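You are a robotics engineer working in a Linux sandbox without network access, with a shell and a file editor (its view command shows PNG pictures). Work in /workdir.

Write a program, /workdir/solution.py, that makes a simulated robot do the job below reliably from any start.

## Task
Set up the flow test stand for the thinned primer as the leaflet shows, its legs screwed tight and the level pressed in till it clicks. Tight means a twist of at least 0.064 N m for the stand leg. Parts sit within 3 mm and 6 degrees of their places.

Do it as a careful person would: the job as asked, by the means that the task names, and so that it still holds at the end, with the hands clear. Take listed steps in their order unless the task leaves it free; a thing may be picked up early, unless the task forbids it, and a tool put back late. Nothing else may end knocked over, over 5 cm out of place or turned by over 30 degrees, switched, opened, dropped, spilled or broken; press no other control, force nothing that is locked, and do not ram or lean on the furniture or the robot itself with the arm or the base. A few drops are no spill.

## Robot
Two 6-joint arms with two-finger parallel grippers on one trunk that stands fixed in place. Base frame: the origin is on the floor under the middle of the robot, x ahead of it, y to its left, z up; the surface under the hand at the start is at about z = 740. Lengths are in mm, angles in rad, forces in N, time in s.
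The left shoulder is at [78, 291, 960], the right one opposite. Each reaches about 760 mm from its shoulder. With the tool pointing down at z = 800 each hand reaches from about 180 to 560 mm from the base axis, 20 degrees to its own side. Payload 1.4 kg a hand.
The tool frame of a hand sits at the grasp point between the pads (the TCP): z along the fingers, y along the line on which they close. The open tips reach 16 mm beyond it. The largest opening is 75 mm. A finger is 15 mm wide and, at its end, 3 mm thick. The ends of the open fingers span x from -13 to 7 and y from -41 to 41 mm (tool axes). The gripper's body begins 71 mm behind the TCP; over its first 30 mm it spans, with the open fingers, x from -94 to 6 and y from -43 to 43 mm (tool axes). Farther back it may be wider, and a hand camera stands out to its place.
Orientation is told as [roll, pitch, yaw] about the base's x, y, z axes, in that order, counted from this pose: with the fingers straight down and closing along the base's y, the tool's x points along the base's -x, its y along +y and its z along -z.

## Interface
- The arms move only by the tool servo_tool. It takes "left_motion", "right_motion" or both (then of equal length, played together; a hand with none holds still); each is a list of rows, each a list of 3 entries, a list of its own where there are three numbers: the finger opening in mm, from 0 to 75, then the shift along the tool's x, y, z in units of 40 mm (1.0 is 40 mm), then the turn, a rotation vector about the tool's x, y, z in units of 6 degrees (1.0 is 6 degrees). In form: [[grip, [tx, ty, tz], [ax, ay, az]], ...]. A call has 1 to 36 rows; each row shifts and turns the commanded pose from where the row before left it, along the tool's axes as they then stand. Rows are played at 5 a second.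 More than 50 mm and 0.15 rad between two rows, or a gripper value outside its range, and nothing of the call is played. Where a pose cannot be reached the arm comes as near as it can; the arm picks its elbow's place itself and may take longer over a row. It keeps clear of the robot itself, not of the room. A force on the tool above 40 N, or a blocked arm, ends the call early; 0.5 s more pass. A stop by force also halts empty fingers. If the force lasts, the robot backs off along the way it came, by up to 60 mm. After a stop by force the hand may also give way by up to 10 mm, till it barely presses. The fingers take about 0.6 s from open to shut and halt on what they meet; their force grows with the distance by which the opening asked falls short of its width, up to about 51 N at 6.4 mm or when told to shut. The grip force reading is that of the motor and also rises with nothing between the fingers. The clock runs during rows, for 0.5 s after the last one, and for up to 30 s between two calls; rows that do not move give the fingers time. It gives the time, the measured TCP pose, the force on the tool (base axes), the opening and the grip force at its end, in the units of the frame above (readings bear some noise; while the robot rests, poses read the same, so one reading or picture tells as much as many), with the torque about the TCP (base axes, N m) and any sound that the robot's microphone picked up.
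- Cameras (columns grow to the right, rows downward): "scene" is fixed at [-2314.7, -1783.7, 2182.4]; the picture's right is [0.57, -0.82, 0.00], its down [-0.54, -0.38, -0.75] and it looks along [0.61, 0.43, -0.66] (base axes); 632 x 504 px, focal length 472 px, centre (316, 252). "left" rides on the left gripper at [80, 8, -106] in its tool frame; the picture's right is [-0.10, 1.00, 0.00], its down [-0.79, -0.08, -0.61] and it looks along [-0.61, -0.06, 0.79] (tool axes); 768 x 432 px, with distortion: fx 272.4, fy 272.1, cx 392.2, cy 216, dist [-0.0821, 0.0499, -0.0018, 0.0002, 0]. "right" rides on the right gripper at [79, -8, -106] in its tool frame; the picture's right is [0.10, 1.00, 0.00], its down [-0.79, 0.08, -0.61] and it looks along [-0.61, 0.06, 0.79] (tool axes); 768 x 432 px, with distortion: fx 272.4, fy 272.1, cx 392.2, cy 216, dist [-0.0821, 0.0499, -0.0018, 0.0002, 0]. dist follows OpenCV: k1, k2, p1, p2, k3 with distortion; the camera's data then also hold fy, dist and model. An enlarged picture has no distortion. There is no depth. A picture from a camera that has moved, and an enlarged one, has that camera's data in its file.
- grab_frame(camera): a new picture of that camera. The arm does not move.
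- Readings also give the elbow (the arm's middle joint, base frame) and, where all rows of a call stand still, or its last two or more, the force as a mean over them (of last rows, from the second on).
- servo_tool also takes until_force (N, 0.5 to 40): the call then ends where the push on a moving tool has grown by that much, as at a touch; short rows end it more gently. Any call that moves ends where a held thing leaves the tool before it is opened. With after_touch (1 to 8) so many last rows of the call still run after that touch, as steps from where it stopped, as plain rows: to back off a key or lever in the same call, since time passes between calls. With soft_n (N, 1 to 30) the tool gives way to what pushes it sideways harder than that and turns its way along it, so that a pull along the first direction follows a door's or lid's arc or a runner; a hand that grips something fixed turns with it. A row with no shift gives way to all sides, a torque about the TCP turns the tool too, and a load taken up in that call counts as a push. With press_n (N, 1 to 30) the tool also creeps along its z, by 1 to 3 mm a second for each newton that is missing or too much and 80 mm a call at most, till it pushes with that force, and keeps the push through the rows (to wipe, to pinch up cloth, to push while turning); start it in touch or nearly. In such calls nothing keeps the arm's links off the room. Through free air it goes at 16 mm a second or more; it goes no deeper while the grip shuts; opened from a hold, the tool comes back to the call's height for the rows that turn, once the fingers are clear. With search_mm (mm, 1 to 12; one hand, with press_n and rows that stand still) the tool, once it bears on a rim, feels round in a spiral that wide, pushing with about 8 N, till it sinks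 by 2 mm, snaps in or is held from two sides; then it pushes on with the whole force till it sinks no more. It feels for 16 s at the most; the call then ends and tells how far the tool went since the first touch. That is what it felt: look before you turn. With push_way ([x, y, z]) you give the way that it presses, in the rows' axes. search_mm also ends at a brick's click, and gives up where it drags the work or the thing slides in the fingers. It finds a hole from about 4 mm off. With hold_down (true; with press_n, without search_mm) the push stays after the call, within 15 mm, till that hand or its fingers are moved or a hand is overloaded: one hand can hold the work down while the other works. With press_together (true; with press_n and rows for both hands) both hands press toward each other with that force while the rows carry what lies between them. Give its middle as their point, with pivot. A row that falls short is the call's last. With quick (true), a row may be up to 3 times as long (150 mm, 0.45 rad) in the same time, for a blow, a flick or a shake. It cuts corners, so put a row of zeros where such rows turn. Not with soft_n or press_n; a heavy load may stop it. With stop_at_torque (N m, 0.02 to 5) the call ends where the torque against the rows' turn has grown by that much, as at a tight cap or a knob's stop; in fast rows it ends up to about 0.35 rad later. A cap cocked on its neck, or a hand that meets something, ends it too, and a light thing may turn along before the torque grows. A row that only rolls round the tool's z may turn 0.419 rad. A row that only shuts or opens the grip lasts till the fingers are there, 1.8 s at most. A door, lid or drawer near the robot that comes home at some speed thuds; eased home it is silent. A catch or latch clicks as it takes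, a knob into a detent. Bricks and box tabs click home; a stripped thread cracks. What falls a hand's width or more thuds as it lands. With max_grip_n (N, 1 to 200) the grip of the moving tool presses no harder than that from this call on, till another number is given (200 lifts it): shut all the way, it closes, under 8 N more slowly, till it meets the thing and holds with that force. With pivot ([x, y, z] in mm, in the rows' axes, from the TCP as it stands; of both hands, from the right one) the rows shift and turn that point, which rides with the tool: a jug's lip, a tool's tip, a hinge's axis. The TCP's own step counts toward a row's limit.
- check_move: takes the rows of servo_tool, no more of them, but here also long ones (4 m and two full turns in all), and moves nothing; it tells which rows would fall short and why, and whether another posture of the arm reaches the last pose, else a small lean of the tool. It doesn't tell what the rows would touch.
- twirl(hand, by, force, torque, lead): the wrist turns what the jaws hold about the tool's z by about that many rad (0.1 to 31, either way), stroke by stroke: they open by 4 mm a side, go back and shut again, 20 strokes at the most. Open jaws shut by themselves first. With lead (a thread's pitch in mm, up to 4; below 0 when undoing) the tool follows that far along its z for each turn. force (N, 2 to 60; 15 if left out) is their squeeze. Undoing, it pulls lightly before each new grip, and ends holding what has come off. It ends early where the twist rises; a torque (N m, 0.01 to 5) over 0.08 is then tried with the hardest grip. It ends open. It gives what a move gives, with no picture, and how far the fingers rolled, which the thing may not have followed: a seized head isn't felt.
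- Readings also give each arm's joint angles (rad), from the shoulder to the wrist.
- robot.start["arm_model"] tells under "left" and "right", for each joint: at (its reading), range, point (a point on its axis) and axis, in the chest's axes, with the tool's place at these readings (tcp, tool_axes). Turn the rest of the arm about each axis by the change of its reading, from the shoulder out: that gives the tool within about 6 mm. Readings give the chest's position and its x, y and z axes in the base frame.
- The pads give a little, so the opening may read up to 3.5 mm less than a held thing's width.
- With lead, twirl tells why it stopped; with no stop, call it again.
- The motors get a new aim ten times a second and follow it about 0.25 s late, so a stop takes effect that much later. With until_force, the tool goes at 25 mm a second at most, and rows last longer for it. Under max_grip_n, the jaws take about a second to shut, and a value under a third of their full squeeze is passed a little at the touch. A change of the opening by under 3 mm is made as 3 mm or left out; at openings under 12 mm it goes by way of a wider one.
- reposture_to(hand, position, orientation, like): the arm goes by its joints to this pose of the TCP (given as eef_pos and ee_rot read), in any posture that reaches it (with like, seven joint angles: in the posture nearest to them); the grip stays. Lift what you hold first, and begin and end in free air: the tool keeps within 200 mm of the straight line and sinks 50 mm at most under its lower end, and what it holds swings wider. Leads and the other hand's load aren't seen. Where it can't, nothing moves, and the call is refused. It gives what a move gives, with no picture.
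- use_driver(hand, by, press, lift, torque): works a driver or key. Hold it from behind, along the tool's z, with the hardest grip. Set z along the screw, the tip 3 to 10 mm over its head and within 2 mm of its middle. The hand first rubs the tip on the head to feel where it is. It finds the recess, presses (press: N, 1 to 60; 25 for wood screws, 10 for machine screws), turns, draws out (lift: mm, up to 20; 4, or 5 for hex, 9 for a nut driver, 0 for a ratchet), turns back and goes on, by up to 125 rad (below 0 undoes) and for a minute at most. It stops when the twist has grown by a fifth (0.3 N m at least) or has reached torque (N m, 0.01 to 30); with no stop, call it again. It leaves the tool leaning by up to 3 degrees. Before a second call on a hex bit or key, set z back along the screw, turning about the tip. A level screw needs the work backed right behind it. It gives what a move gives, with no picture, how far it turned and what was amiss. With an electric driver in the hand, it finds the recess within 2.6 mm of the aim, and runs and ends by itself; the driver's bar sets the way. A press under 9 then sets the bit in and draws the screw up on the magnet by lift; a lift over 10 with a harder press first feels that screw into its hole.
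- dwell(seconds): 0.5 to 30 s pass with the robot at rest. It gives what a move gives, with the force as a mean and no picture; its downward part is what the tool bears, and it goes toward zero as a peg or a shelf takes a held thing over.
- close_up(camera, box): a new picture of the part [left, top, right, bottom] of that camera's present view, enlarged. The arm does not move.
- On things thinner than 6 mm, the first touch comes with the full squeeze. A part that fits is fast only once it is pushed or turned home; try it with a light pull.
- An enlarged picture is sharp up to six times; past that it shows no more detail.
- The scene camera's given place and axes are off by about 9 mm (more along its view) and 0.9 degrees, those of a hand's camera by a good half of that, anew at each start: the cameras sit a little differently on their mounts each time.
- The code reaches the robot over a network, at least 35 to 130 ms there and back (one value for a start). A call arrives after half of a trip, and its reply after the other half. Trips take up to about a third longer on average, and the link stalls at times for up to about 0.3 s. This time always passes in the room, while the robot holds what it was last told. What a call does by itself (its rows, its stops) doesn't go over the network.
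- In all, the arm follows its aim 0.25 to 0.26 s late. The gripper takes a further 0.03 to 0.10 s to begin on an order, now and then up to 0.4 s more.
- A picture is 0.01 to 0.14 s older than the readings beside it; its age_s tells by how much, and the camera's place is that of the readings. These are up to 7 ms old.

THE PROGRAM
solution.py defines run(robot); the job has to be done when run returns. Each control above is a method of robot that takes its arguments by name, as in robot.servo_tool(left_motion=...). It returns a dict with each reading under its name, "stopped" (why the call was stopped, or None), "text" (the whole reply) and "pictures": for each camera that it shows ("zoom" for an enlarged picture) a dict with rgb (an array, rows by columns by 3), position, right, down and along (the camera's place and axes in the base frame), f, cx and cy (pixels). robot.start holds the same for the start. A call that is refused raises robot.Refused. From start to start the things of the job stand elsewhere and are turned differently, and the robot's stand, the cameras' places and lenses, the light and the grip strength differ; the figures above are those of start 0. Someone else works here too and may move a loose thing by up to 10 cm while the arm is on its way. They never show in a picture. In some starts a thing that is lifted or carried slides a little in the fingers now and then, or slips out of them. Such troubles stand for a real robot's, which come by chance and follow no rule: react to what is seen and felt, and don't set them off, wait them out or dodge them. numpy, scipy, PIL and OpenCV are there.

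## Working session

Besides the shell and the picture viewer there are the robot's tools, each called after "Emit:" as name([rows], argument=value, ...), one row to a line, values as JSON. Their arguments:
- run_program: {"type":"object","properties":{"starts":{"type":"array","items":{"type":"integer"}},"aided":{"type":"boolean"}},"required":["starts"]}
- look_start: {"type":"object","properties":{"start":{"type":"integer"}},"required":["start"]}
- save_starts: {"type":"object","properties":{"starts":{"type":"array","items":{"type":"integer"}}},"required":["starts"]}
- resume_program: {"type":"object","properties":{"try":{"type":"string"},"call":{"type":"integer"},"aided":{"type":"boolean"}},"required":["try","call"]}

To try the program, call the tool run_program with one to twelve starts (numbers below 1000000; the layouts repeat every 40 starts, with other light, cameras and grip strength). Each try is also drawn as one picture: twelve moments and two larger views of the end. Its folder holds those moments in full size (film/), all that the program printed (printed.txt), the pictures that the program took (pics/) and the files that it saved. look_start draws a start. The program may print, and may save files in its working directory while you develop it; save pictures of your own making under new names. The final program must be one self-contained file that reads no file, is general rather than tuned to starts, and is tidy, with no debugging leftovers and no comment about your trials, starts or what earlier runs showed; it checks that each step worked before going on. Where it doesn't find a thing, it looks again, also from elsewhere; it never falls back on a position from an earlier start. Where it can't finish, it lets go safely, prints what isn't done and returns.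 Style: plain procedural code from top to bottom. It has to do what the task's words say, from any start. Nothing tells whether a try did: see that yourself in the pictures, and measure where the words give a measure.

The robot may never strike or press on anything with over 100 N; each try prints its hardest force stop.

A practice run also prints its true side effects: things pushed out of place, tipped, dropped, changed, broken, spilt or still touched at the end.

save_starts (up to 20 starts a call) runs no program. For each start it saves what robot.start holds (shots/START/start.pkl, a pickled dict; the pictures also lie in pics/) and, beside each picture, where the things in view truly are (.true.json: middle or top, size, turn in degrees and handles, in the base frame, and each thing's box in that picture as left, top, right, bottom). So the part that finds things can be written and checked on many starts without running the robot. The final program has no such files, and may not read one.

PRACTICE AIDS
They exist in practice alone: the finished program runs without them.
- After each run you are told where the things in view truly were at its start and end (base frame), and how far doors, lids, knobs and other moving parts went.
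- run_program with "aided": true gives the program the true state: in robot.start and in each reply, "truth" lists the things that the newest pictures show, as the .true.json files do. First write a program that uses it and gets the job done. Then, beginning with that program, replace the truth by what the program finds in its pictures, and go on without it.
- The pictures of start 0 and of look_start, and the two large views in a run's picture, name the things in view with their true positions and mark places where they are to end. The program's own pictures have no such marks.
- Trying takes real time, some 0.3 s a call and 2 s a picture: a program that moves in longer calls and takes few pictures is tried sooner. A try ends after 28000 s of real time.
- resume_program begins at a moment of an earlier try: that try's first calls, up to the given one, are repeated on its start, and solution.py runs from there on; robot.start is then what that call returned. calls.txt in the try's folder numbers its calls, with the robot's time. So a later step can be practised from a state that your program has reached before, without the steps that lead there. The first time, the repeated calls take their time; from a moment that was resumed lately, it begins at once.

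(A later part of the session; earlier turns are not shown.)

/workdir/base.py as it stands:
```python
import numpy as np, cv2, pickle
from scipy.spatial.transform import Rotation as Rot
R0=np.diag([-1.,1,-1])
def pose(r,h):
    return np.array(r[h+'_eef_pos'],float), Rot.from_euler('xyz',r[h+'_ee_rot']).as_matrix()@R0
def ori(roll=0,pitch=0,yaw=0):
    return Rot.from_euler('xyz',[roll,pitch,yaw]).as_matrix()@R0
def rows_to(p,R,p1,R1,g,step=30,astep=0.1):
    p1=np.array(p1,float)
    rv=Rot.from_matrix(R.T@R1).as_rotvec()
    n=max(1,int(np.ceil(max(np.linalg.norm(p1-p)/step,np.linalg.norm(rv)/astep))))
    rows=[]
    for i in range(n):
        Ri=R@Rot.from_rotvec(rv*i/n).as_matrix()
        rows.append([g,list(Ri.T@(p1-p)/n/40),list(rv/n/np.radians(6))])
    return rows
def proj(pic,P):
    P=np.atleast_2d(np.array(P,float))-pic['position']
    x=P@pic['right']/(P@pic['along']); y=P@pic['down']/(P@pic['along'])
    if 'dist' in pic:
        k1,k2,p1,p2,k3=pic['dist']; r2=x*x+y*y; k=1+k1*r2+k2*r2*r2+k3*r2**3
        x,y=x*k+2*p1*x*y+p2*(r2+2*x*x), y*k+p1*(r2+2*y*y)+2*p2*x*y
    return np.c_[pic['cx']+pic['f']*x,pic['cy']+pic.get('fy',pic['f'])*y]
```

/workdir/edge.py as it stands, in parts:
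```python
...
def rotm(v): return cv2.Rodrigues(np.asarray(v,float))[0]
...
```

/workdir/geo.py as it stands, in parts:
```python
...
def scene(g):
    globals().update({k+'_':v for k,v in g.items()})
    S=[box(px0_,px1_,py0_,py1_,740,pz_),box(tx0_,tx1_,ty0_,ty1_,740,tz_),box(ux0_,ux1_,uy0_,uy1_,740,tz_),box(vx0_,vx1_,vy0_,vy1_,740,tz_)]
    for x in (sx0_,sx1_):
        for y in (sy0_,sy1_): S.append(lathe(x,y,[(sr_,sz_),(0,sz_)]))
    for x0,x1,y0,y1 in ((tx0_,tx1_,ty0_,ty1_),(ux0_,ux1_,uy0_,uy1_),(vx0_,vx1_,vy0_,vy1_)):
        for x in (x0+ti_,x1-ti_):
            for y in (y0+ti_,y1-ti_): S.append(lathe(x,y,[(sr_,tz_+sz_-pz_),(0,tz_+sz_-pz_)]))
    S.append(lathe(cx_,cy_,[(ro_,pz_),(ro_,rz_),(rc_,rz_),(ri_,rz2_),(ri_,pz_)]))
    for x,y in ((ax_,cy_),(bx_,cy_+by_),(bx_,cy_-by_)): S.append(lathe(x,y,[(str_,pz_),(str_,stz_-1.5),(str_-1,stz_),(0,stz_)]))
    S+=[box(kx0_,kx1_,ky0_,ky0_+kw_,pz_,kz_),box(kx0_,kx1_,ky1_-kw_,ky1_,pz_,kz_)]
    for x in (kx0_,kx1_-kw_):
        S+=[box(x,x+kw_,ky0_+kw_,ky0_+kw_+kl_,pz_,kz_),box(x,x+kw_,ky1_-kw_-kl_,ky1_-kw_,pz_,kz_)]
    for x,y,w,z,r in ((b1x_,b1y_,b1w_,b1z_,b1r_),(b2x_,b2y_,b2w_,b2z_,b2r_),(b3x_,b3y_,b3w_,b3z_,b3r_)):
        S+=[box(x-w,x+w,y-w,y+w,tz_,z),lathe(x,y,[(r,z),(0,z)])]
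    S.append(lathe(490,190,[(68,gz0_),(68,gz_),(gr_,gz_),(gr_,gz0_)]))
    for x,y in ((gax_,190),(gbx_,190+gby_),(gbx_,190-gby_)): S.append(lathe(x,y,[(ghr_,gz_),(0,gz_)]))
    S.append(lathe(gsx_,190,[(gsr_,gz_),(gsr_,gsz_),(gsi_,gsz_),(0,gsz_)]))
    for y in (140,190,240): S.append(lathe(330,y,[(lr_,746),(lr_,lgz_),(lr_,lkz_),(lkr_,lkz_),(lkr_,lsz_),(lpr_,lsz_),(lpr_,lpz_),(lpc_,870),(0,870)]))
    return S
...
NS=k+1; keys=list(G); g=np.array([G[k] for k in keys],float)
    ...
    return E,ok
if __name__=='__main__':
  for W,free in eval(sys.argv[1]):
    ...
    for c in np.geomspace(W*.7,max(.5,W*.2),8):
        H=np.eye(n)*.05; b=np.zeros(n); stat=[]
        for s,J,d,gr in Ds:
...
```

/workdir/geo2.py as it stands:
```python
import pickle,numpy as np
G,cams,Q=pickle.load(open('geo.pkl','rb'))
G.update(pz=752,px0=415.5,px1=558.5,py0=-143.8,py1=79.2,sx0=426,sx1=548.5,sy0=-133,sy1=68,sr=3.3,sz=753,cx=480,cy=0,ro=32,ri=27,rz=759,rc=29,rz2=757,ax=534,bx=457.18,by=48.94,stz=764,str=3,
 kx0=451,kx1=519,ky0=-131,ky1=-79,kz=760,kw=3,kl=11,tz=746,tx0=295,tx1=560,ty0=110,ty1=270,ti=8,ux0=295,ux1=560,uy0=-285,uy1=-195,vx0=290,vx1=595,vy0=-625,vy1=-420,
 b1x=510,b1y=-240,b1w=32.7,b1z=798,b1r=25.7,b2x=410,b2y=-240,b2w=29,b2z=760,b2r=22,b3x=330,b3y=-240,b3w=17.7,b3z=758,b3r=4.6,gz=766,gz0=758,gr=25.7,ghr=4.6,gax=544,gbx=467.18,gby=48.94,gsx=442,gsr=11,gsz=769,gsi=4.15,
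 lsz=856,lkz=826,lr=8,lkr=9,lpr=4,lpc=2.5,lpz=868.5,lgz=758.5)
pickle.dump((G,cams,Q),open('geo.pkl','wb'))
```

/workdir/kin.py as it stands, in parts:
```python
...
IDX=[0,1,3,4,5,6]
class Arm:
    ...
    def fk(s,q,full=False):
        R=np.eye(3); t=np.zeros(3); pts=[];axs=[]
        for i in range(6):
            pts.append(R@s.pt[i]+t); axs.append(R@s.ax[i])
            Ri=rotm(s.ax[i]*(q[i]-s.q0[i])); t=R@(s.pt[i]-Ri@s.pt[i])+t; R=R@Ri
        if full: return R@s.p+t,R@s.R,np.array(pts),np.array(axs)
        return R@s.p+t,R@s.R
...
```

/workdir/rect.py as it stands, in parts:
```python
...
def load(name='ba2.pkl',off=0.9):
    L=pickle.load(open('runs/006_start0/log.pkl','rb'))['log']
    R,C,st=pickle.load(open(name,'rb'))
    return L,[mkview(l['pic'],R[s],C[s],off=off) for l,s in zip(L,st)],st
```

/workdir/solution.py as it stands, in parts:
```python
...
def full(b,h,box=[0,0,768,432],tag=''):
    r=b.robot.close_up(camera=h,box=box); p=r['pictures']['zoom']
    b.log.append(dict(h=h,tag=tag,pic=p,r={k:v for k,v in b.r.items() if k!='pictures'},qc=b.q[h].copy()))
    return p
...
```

View /workdir/v/a.png

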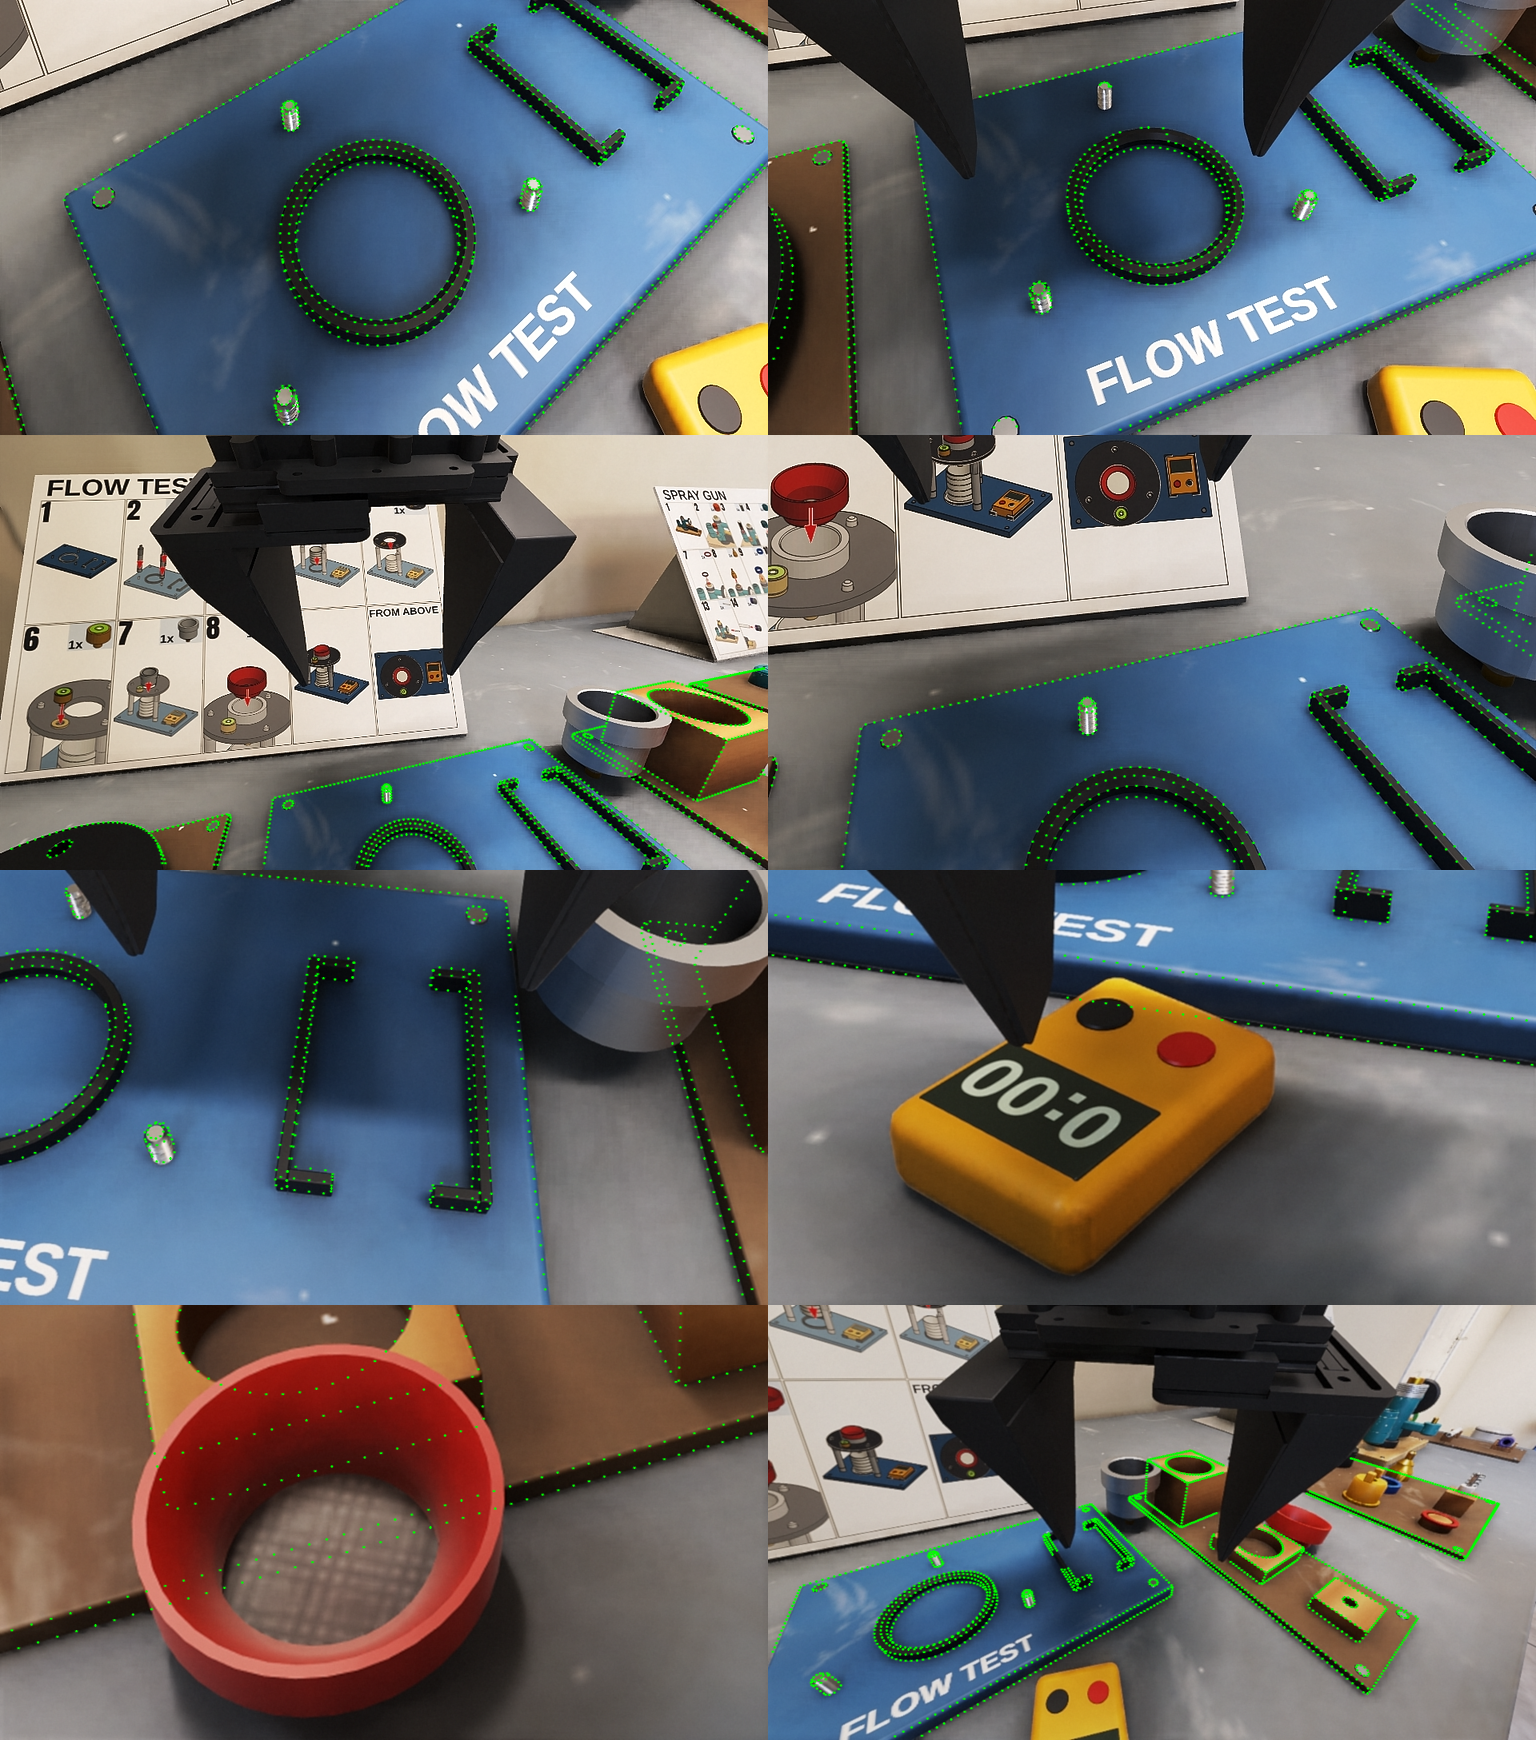

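```bash
cd /workdir; python3 geo2.py; sed -i 's/py0_,py1_,740,pz_/py0_,py1_,pb_,pt_/; s/,740,tz_)/,tb_,tt_)/g; s/ex=242)/pb=741,pt=751.5,tb=741,tt=745.8)/' geo.py
python3 - <<'E'
s=open('/workdir/geo.py').read()
s=s.replace("H=np.eye(n)*.05;","H=np.diag(np.r_[np.full(6*NS,.05),[.05 if k in FREE else 1e6 for k in keys]]);")
s=s.replace("if __name__","FREE='pb pt tb tt px0 px1 py0 py1 sx0 sx1 sy0 sy1 sr sz ti kz kw kl kx0 kx1 ky0 ky1 gz0 gsz gsr lgz lkz stz ro rz rz2'.split()\nif __name__")
open('/workdir/geo.py','w').write(s)
E
python3 geo.py "[(3,0),(2,1),(2,1)]" | tr ' ' '\n' | grep -v '(0.00)' | tr '\n' ' '; cat > armfit1.py <<'E'
from edge import *
from kin import Arm,IDX,pose
from scipy.optimize import least_squares
D=pickle.load(open('runs/008_start0/log.pkl','rb')); L=D['log']
G,cams,Q=pickle.load(open('geo.pkl','rb')); arm0=pickle.load(open('arm0.pkl','rb')); out={}
for h in ('left','right'):
    A=Arm(D['start'],h); _,c,cR=arm0[h]
    obs=[(q,qc,*cams[s]) for s,(hh,q,qc) in enumerate(Q) if hh==h]
    def grav(q):
        p,R,pts,axs=A.fk(q,True); com=[(pts[1]+pts[2])/2,(pts[2]+pts[3])/2,pts[4],p+R@[-43,0,-110]]; m=[1.4,1.0,.8,.8]; first=[1,2,3,5]
        return np.array([sum(np.cross(cc-pts[j],[0,0,-9.81e-3*mm])@axs[j] for cc,mm,f in zip(com,m,first) if j<=f) for j in range(6)])
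    for mode in ('off','grav','grav+bl','scale','all'):
        def res(x):
            e=[]
            for q,qc,Rc,Cc in obs:
                qq=q+x[:6]
                if 'grav' in mode or mode=='all': qq=qq+x[15:21]*grav(q)
                if 'bl' in mode or mode=='all': qq=qq+x[21:27]*np.sign(qc-q)
                if mode in('scale','all'): qq=qq+x[27:33]*(q-A.q0)
                p,Rr=A.fk(qq); e.append(np.r_[p+Rr@(c+x[6:9])+x[12:15]-Cc,200*Rot.from_matrix(Rr@rotm(x[9:12])@cR@Rc.T).as_rotvec()])
            res.e=np.array(e)
            return np.r_[np.ravel(e)*4,x/np.r_[[.05]*6,5,5,5,.01,.01,.01,1,1,1,[.03]*6,[.01]*6,[.02]*6]]
        x=least_squares(res,np.zeros(33),loss='soft_l1').x; res(x); print(h,mode,np.degrees(x[:6]),x[6:9],np.degrees(x[9:12]),x[12:15],'\n   ',np.degrees(x[15:21]),np.degrees(x[21:27]),100*x[27:],'rms',np.sqrt((res.e**2).mean(0)))
        if mode=='grav': out[h]=x; print(res.e)
pickle.dump(out,open('arm1.pkl','wb'))
E
python3 armfit1.py
```

```text
3 0.7497671945903809 0.15384615384615385 1.2653038592122599 2 0.7798747670598293 0.2768166089965398 1.082453568452054 2 0.7817637222318261 0.2772963604852686 0.2010099783040145  px0=415.41(0.02)  px1=559.51(0.04)  py0=-144.47(0.04)  py1=79.54(0.03)  sx0=426.06(0.05)  sx1=549.04(0.08)  sy0=-133.04(0.07)  sy1=67.98(0.06)  sr=3.30(0.02)  sz=753.16(0.04)    ro=31.75(0.02)   rz=759.00(0.04)   rz2=757.17(0.04)     stz=764.22(0.05)   kx0=451.27(0.03)  kx1=519.02(0.04)  ky0=-131.02(0.03)  ky1=-79.28(0.02)  kz=759.86(0.03)  kw=2.71(0.03)  kl=10.94(0.05)       ti=7.97(0.03)                          gz0=758.72(0.05)        gsr=10.75(0.04)  gsz=768.54(0.06)    lkz=826.85(0.14)       lgz=759.15(0.12)  pb=741.53(0.05)  pt=751.08(0.03)  tb=740.99(0.03)  tt=745.91(0.02) [0.87 0.85 0.81 0.87 0.87 0.79 0.86 0.77 0.87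 0.73 0.87 0.8  0.89 0.84 0.85 0.77 0.87 0.85 0.89 0.91 0.79 0.85 0.87 0.86 0.62 0.82 0.89 0.87 0.85 0.81 0.86 0.64 0.9  0.89 0.77 0.88 0.75 0.91 0.84  0.81 0.81 0.77 0.79 0.54 0.75 0.75 0.79 0.28 0.83 0.81 0.81 0.75 0.8  0.8  0.81 0.87 0.82 0.71 0.8  0.47 0.49 0.72 0.76 0.68 0.38 0.49 0.76 0.85 0.73 0.78 0.8 ] left off [-0.31  0.07  0.2   0.72 -0.16  2.66] [ 1.49 -0.37  0.55] [-0.06  0.03 -0.07] [2.69 0.48 0.19] 
    [0. 0. 0. 0. 0. 0.] [0. 0. 0. 0. 0. 0.] [0. 0. 0. 0. 0. 0.] rms [0.6  1.01 0.73 0.91 0.58 0.63]
left grav [-0.28 -0.3  -0.84  0.72 -0.18  2.66] [ 1.48 -0.14  1.76] [-0.11 -0.07 -0.07] [3.26 0.11 0.72] 
    [-0.    0.02  0.19  0.33  1.11 -0.11] [0. 0. 0. 0. 0. 0.] [0. 0. 0. 0. 0. 0.] rms [0.53 0.93 0.69 0.86 0.43 0.58]
[[-0.1   1.05 -0.14  0.59  0.23 -0.05]
 [ 0.04  0.77 -0.19  0.75  0.51  0.12]
 [-0.06  0.27 -0.31  0.98  0.16  0.3 ]
 [-1.19 -0.65  0.06 -0.3  -0.29 -0.91]
 [-0.11 -0.36 -0.14 -0.36 -0.13 -0.07]
 [-0.12  0.44  0.05 -0.14 -0.19  0.3 ]
 [ 0.31  0.26 -0.1  -0.72  0.17  0.39]
 [-0.69 -1.31  0.5  -0.33  0.01  0.17]
 [ 0.19 -1.38 -0.16 -1.2   0.89 -1.09]
 [ 0.9   0.08  1.71 -0.07 -0.16  0.36]
 [-0.12  0.17  1.47 -1.09  0.01 -1.43]
 [ 0.62 -0.89  1.12  0.09 -0.41 -0.01]
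 [ 1.1   0.17  1.04  0.03  0.24  0.3 ]
 [-0.01  0.39  0.25  0.27 -0.09 -0.3 ]
 [-0.58 -0.62 -0.06  1.51  1.03  0.45]
 [ 0.53  2.44 -0.52  2.17 -0.41 -0.88]
 [-0.24 -1.02 -0.55  0.63  0.25 -0.47]
 [-0.02 -0.92 -0.38  0.63  0.72 -0.43]]
left grav+bl [-0.27 -0.5  -0.16  0.74 -0.19  2.74] [ 1.22 -0.13  1.79] [-0.1  -0.07 -0.07] [3.12 0.54 0.07] 
    [-0.    0.04  0.06  0.44  0.7  -0.11] [-0.11 -0.08 -0.05 -0.01 -0.08 -0.09] [0. 0. 0. 0. 0. 0.] rms [0.4  0.63 0.56 0.81 0.42 0.44]
left scale [-0.28 -0.25  0.31  0.71 -0.17  2.66] [ 1.91 -0.19  1.14] [-0.1   0.01 -0.07] [ 3.94  0.04 -0.13] 
    [-0. -0. -0.  0.  0. -0.] [ 0. -0. -0. -0. -0.  0.] [ 0.11  0.19 -0.36 -0.69 -0.22 -0.18] rms [0.58 0.9  0.7  0.85 0.47 0.53]
left all [-0.27 -0.4  -0.25  0.73 -0.18  2.73] [ 1.35 -0.12  1.75] [-0.11 -0.04 -0.07] [3.33 0.39 0.  ] 
    [-0.    0.02  0.08  0.29  0.06 -0.11] [-0.1  -0.09 -0.05 -0.   -0.07 -0.09] [ 0.1   0.24 -0.14 -0.29 -0.23 -0.03] rms [0.4  0.65 0.56 0.8  0.42 0.44]
right off [ 0.3  -0.06 -0.04 -0.03  0.73  1.03] [-5.8  -0.73  5.51] [ 0.67 -0.3   0.07] [-0.88 -0.92 -1.87] 
    [0. 0. 0. 0. 0. 0.] [0. 0. 0. 0. 0. 0.] [0. 0. 0. 0. 0. 0.] rms [0.59 0.65 0.69 1.65 0.57 0.65]
right grav [ 0.31 -0.49 -0.13 -0.09  0.76  1.01] [-5.72 -0.81  6.42] [ 0.71 -0.25  0.07] [-0.78 -0.79 -1.97] 
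    [ 0.    0.03 -0.01  0.56 -0.45 -0.01] [0. 0. 0. 0. 0. 0.] [0. 0. 0. 0. 0. 0.] rms [0.51 0.63 0.68 1.58 0.49 0.64]
[[-0.36  0.72 -0.6  -1.38  0.12  0.27]
 [-0.06  0.3  -0.88 -1.43 -0.11  0.22]
 [-0.23  0.5  -0.08 -1.24 -0.17  0.64]
 [-0.43  0.1  -0.22  0.3  -0.1   0.87]
 [ 0.37 -0.71 -0.5  -0.08 -0.84 -0.88]
 [-0.42  0.34  1.04  1.27  0.55  0.72]
 [ 0.68 -0.21 -0.12  1.97  0.76 -0.39]
 [ 0.99  0.1   0.48  1.76  0.83  0.75]
 [ 0.24 -1.94  0.57  0.03  0.7  -0.69]
 [ 0.64 -0.63  0.42 -0.14 -0.28 -1.01]
 [-0.72  0.35  0.2   0.99  0.25  0.52]
 [-0.   -0.02  0.69  1.96  0.47  0.68]
 [ 0.96 -0.27 -1.03 -0.16  0.09 -0.13]
 [-0.26 -0.07  0.84 -2.99  0.67 -0.55]
 [-0.24  0.23 -1.37 -3.24 -0.   -0.75]
 [ 0.22 -0.6   0.06 -1.23  0.4   0.47]]
right grav+bl [ 0.29 -0.39 -0.4   0.03  0.92  0.99] [-5.93 -0.69  7.64] [ 0.53 -0.46  0.06] [-0.99 -0.69 -0.9 ] 
    [-0.    0.04  0.01  0.83  0.55 -0.02] [-0.03 -0.05 -0.04 -0.08 -0.31 -0.1 ] [0. 0. 0. 0. 0. 0.] rms [0.36 0.68 0.53 1.08 0.79 0.59]
right scale [ 0.25 -0.14 -0.41  0.1   0.8   0.91] [-5.83 -0.72  5.53] [ 0.67 -0.16  0.06] [-1.53 -1.02 -3.2 ] 
    [-0. -0. -0.  0. -0.  0.] [-0.  0. -0.  0.  0.  0.] [-0.28  0.46 -0.12 -0.73  0.78 -0.32] rms [0.42 0.79 0.67 1.66 0.35 0.53]
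right all [ 0.33 -0.02 -0.92  0.08  0.92  1.02] [-5.91 -0.73  7.85] [ 0.53 -0.52  0.07] [-0.76 -0.62 -0.78] 
    [-0.   -0.01  0.11  0.85  0.34 -0.02] [-0.04 -0.05 -0.04 -0.09 -0.33 -0.11] [ 0.15  0.7   0.19  0.07 -0.46  0.06] rms [0.32 0.66 0.54 1.06 0.81 0.61]
```

```bash
cd /workdir; ls; ls runs shots | head -60; cat base.py kin.py; cat lib0.py | tail -80
```

```text
arm0.pkl
arm1.pkl
armfit0.py
armfit1.py
ba.pkl
ba0.py
ba1.py
ba2.pkl
ba2.py
base.py
edge.py
g1.py
g2.py
geo.pkl
geo.py
geo2.py
geo3.py
kin.py
lib0.py
mont.py
obs.pkl
pics
rect.py
runs
shots
showlog.py
solids.py
solution.py
start0
top.py
v
runs:
002_start1
003_start0
004_start0
005_start0
006_start0
007_start0
008_start0

shots:
0
1
10
11
12
13
14
15
16
17
18
19
2
3
4
5
6
7
8
9
import numpy as np, cv2, pickle
from scipy.spatial.transform import Rotation as Rot
R0=np.diag([-1.,1,-1])
def pose(r,h):
    return np.array(r[h+'_eef_pos'],float), Rot.from_euler('xyz',r[h+'_ee_rot']).as_matrix()@R0
def ori(roll=0,pitch=0,yaw=0):
    return Rot.from_euler('xyz',[roll,pitch,yaw]).as_matrix()@R0
def rows_to(p,R,p1,R1,g,step=30,astep=0.1):
    p1=np.array(p1,float)
    rv=Rot.from_matrix(R.T@R1).as_rotvec()
    n=max(1,int(np.ceil(max(np.linalg.norm(p1-p)/step,np.linalg.norm(rv)/astep))))
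    rows=[]
    for i in range(n):
        Ri=R@Rot.from_rotvec(rv*i/n).as_matrix()
        rows.append([g,list(Ri.T@(p1-p)/n/40),list(rv/n/np.radians(6))])
    return rows
def proj(pic,P):
    P=np.atleast_2d(np.array(P,float))-pic['position']
    x=P@pic['right']/(P@pic['along']); y=P@pic['down']/(P@pic['along'])
    if 'dist' in pic:
        k1,k2,p1,p2,k3=pic['dist']; r2=x*x+y*y; k=1+k1*r2+k2*r2*r2+k3*r2**3
        x,y=x*k+2*p1*x*y+p2*(r2+2*x*x), y*k+p1*(r2+2*y*y)+2*p2*x*y
    return np.c_[pic['cx']+pic['f']*x,pic['cy']+pic.get('fy',pic['f'])*y]
import numpy as np, pickle
from base import *
def rotm(v): return cv2.Rodrigues(np.asarray(v,float))[0]
IDX=[0,1,3,4,5,6]
class Arm:
    def __init__(s,start,h):
        m=start['arm_model'][h]; C=np.array(start['chest axes']).T; c=np.array(start['chest position'])
        s.q0=np.array(m['at'])[IDX]; s.lim=np.array(m['range'])[IDX]
        s.pt=np.array(m['point'])[IDX]@C.T+c; s.ax=np.array(m['axis'])[IDX]@C.T; s.ax/=np.linalg.norm(s.ax,axis=1)[:,None]
        s.p=C@np.array(m['tcp'])+c; U,_,V=np.linalg.svd(C@np.array(m['tool_axes']).T); s.R=U@V
    def fk(s,q,full=False):
        R=np.eye(3); t=np.zeros(3); pts=[];axs=[]
        for i in range(6):
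            pts.append(R@s.pt[i]+t); axs.append(R@s.ax[i])
            Ri=rotm(s.ax[i]*(q[i]-s.q0[i])); t=R@(s.pt[i]-Ri@s.pt[i])+t; R=R@Ri
        if full: return R@s.p+t,R@s.R,np.array(pts),np.array(axs)
        return R@s.p+t,R@s.R
    def ik(s,p,R,q=None,it=60):
        q=s.q0.copy() if q is None else np.array(q,float)
        for k in range(it):
            p1,R1,pts,axs=s.fk(q,True)
            e=np.r_[p-p1,200*Rot.from_matrix(R@R1.T).as_rotvec()]
            if np.linalg.norm(e)<0.05: break
            J=np.r_[np.cross(axs,p1-pts).T,200*axs.T]
            dq=np.linalg.solve(J.T@J+25*np.eye(6),J.T@e)
            dq*=min(1,0.4/np.abs(dq).max())
            q=np.clip(q+dq,s.lim[:,0],s.lim[:,1])
        return q,np.linalg.norm(e)
if __name__=='__main__':
    d=pickle.load(open('shots/0/start.pkl','rb'))
    A={h:Arm(d,h) for h in ('left','right')}
    for h,p,rot,q in [('left',[518.2, 105.5, 1085.1],[-0.016, -0.611, -0.094],[0.436, 0.764, 0.0, 0.372, 1.417, 1.751, 0.284]),('right',[269.0, -89.9, 828.9],[0.012, 0.026, 0.513],[0.744, 0.428, 0.0, 1.936, 0.801, 1.553, 0.23]),('right',[475.4, -231.1, 904.6],[-0.005, 0.085, -0.006],[0.147, 0.944, 0.0, 0.764, 1.518, 1.564, 0.15])]:
        p1,R1=A[h].fk(np.array(q)[IDX]); print(p1-p,np.degrees(Rot.from_matrix(R1@ori(*rot).T).as_rotvec()))
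    a=A['left']
    for z in (750,780,820,850,880,920,960):
        out=[]
        for pitch,yaw in ((0,0),(0,1),(0,1.57),(0,2.0),(-.2,0),(-.4,0),(-.6,0),(-.8,0),(-1.2,0),(-1.57,0)):
            q=None;best=None
            for x in range(300,900,5):
                q,e=a.ik(np.array([60+x,300,z]),ori(0,pitch,yaw),q)
                if e<1: best=x
                elif best: break
            out.append(best)
        print(z,out)
    p1=np.array(p1,float)
    rv=Rot.from_matrix(R.T@R1).as_rotvec()
    n=max(1,int(np.ceil(max(np.linalg.norm(p1-p)/step,np.linalg.norm(rv)/astep))))
    rows=[]
    for i in range(n):
        Ri=R@Rot.from_rotvec(rv*i/n).as_matrix()
        rows.append([g,list(Ri.T@(p1-p)/n/40),list(rv/n/np.radians(6))])
    return rows
def proj(pic,P):
    P=np.atleast_2d(np.array(P,float))-pic['position']
    x=P@pic['right']/(P@pic['along']); y=P@pic['down']/(P@pic['along'])
    if 'dist' in pic:
        k1,k2,p1,p2,k3=pic['dist']; r2=x*x+y*y; k=1+k1*r2+k2*r2*r2+k3*r2**3
        x,y=x*k+2*p1*x*y+p2*(r2+2*x*x), y*k+p1*(r2+2*y*y)+2*p2*x*y
    return np.c_[pic['cx']+pic['f']*x,pic['cy']+pic.get('fy',pic['f'])*y]
def rotm(v): return cv2.Rodrigues(np.asarray(v,float))[0]
IDX=[0,1,3,4,5,6]
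class Arm:
    def __init__(s,start,h):
        m=start['arm_model'][h]; C=np.array(start['chest axes']).T; c=np.array(start['chest position'])
        s.q0=np.array(m['at'])[IDX]; s.lim=np.array(m['range'])[IDX]
        s.pt=np.array(m['point'])[IDX]@C.T+c; s.ax=np.array(m['axis'])[IDX]@C.T; s.ax/=np.linalg.norm(s.ax,axis=1)[:,None]
        s.p=C@np.array(m['tcp'])+c; U,_,V=np.linalg.svd(C@np.array(m['tool_axes']).T); s.R=U@V
    def fk(s,q,full=False):
        R=np.eye(3); t=np.zeros(3); pts=[];axs=[]
        for i in range(6):
            pts.append(R@s.pt[i]+t); axs.append(R@s.ax[i])
            Ri=rotm(s.ax[i]*(q[i]-s.q0[i])); t=R@(s.pt[i]-Ri@s.pt[i])+t; R=R@Ri
        if full: return R@s.p+t,R@s.R,np.array(pts),np.array(axs)
        return R@s.p+t,R@s.R
    def ik(s,p,R,q=None,it=60):
        q=s.q0.copy() if q is None else np.array(q,float)
        for k in range(it):
            p1,R1,pts,axs=s.fk(q,True)
            e=np.r_[p-p1,200*Rot.from_matrix(R@R1.T).as_rotvec()]
            if np.linalg.norm(e)<0.05: break
            J=np.r_[np.cross(axs,p1-pts).T,200*axs.T]
            dq=np.linalg.solve(J.T@J+25*np.eye(6),J.T@e)
            dq*=min(1,0.4/np.abs(dq).max())
            q=np.clip(q+dq,s.lim[:,0],s.lim[:,1])
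        return q,np.linalg.norm(e)
np.set_printoptions(precision=2,suppress=True,linewidth=200)
class Bot:
    def __init__(s,robot):
        s.robot=robot; s.r=robot.start; s.A={h:Arm(robot.start,h) for h in ('left','right')}
        s.q={h:s.A[h].ik(*pose(s.r,h),np.array(s.r[h+'_joint angles'])[IDX])[0] for h in s.A}; s.g={h:75 for h in s.A}; s.log=[]
    def rows(s,h,qs,g):
        A=s.A[h]; rows=[]; q=s.q[h]
        for q1 in qs:
            n=1
            while True:
                P=[A.fk(q+(q1-q)*i/n) for i in range(n+1)]
                if all(np.linalg.norm(a[0]-b[0])<35 and Rot.from_matrix(a[1].T@b[1]).magnitude()<0.12 for a,b in zip(P,P[1:])): break
                n+=1
            for a,b in zip(P,P[1:]): rows.append([g,list(a[1].T@(b[0]-a[0])/40),list(Rot.from_matrix(a[1].T@b[1]).as_rotvec()/np.radians(6))])
            q=q1
        s.q[h]=q
        return rows
    def go(s,h,p,R,g=None,**kw):
        if g is not None: s.g[h]=g
        q,e=s.A[h].ik(np.array(p,float),R,s.q[h])
        if e>1: print('UNREACHABLE',h,p,e); return False
        rows=s.rows(h,[q],s.g[h])+[[s.g[h],[0,0,0],[0,0,0]]]
        for i in range(0,len(rows),36):
            s.r=s.robot.servo_tool(**{h+'_motion':rows[i:i+36]},**kw)
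            if s.r['stopped']: print('STOP',s.r['stopped'])
        return True
    def pic(s,h,tag=''):
        r=s.robot.grab_frame(camera=h); p=r['pictures'][h]
        s.log.append(dict(h=h,tag=tag,pic=p,r={k:v for k,v in s.r.items() if k!='pictures'},qc=s.q[h].copy(),truth=r.get('truth')))
        return p
    def zoom(s,h,pic,P,w,tag=''):
        u,v=proj(pic,P)[0]
        hh=w*0.5625
        u=np.clip(u,w/2,768-w/2); v=np.clip(v,hh/2,432-hh/2)
        r=s.robot.close_up(camera=h,box=[int(u-w/2),int(v-hh/2),int(u+w/2),int(v+hh/2)]); p=r['pictures']['zoom']
        s.log.append(dict(h=h,tag='z'+tag,pic=p,r={k:v for k,v in s.r.items() if k!='pictures'},qc=s.q[h].copy()))
        return p
    def save(s):
        pickle.dump(dict(start=s.robot.start,log=s.log),open('log.pkl','wb'))
```

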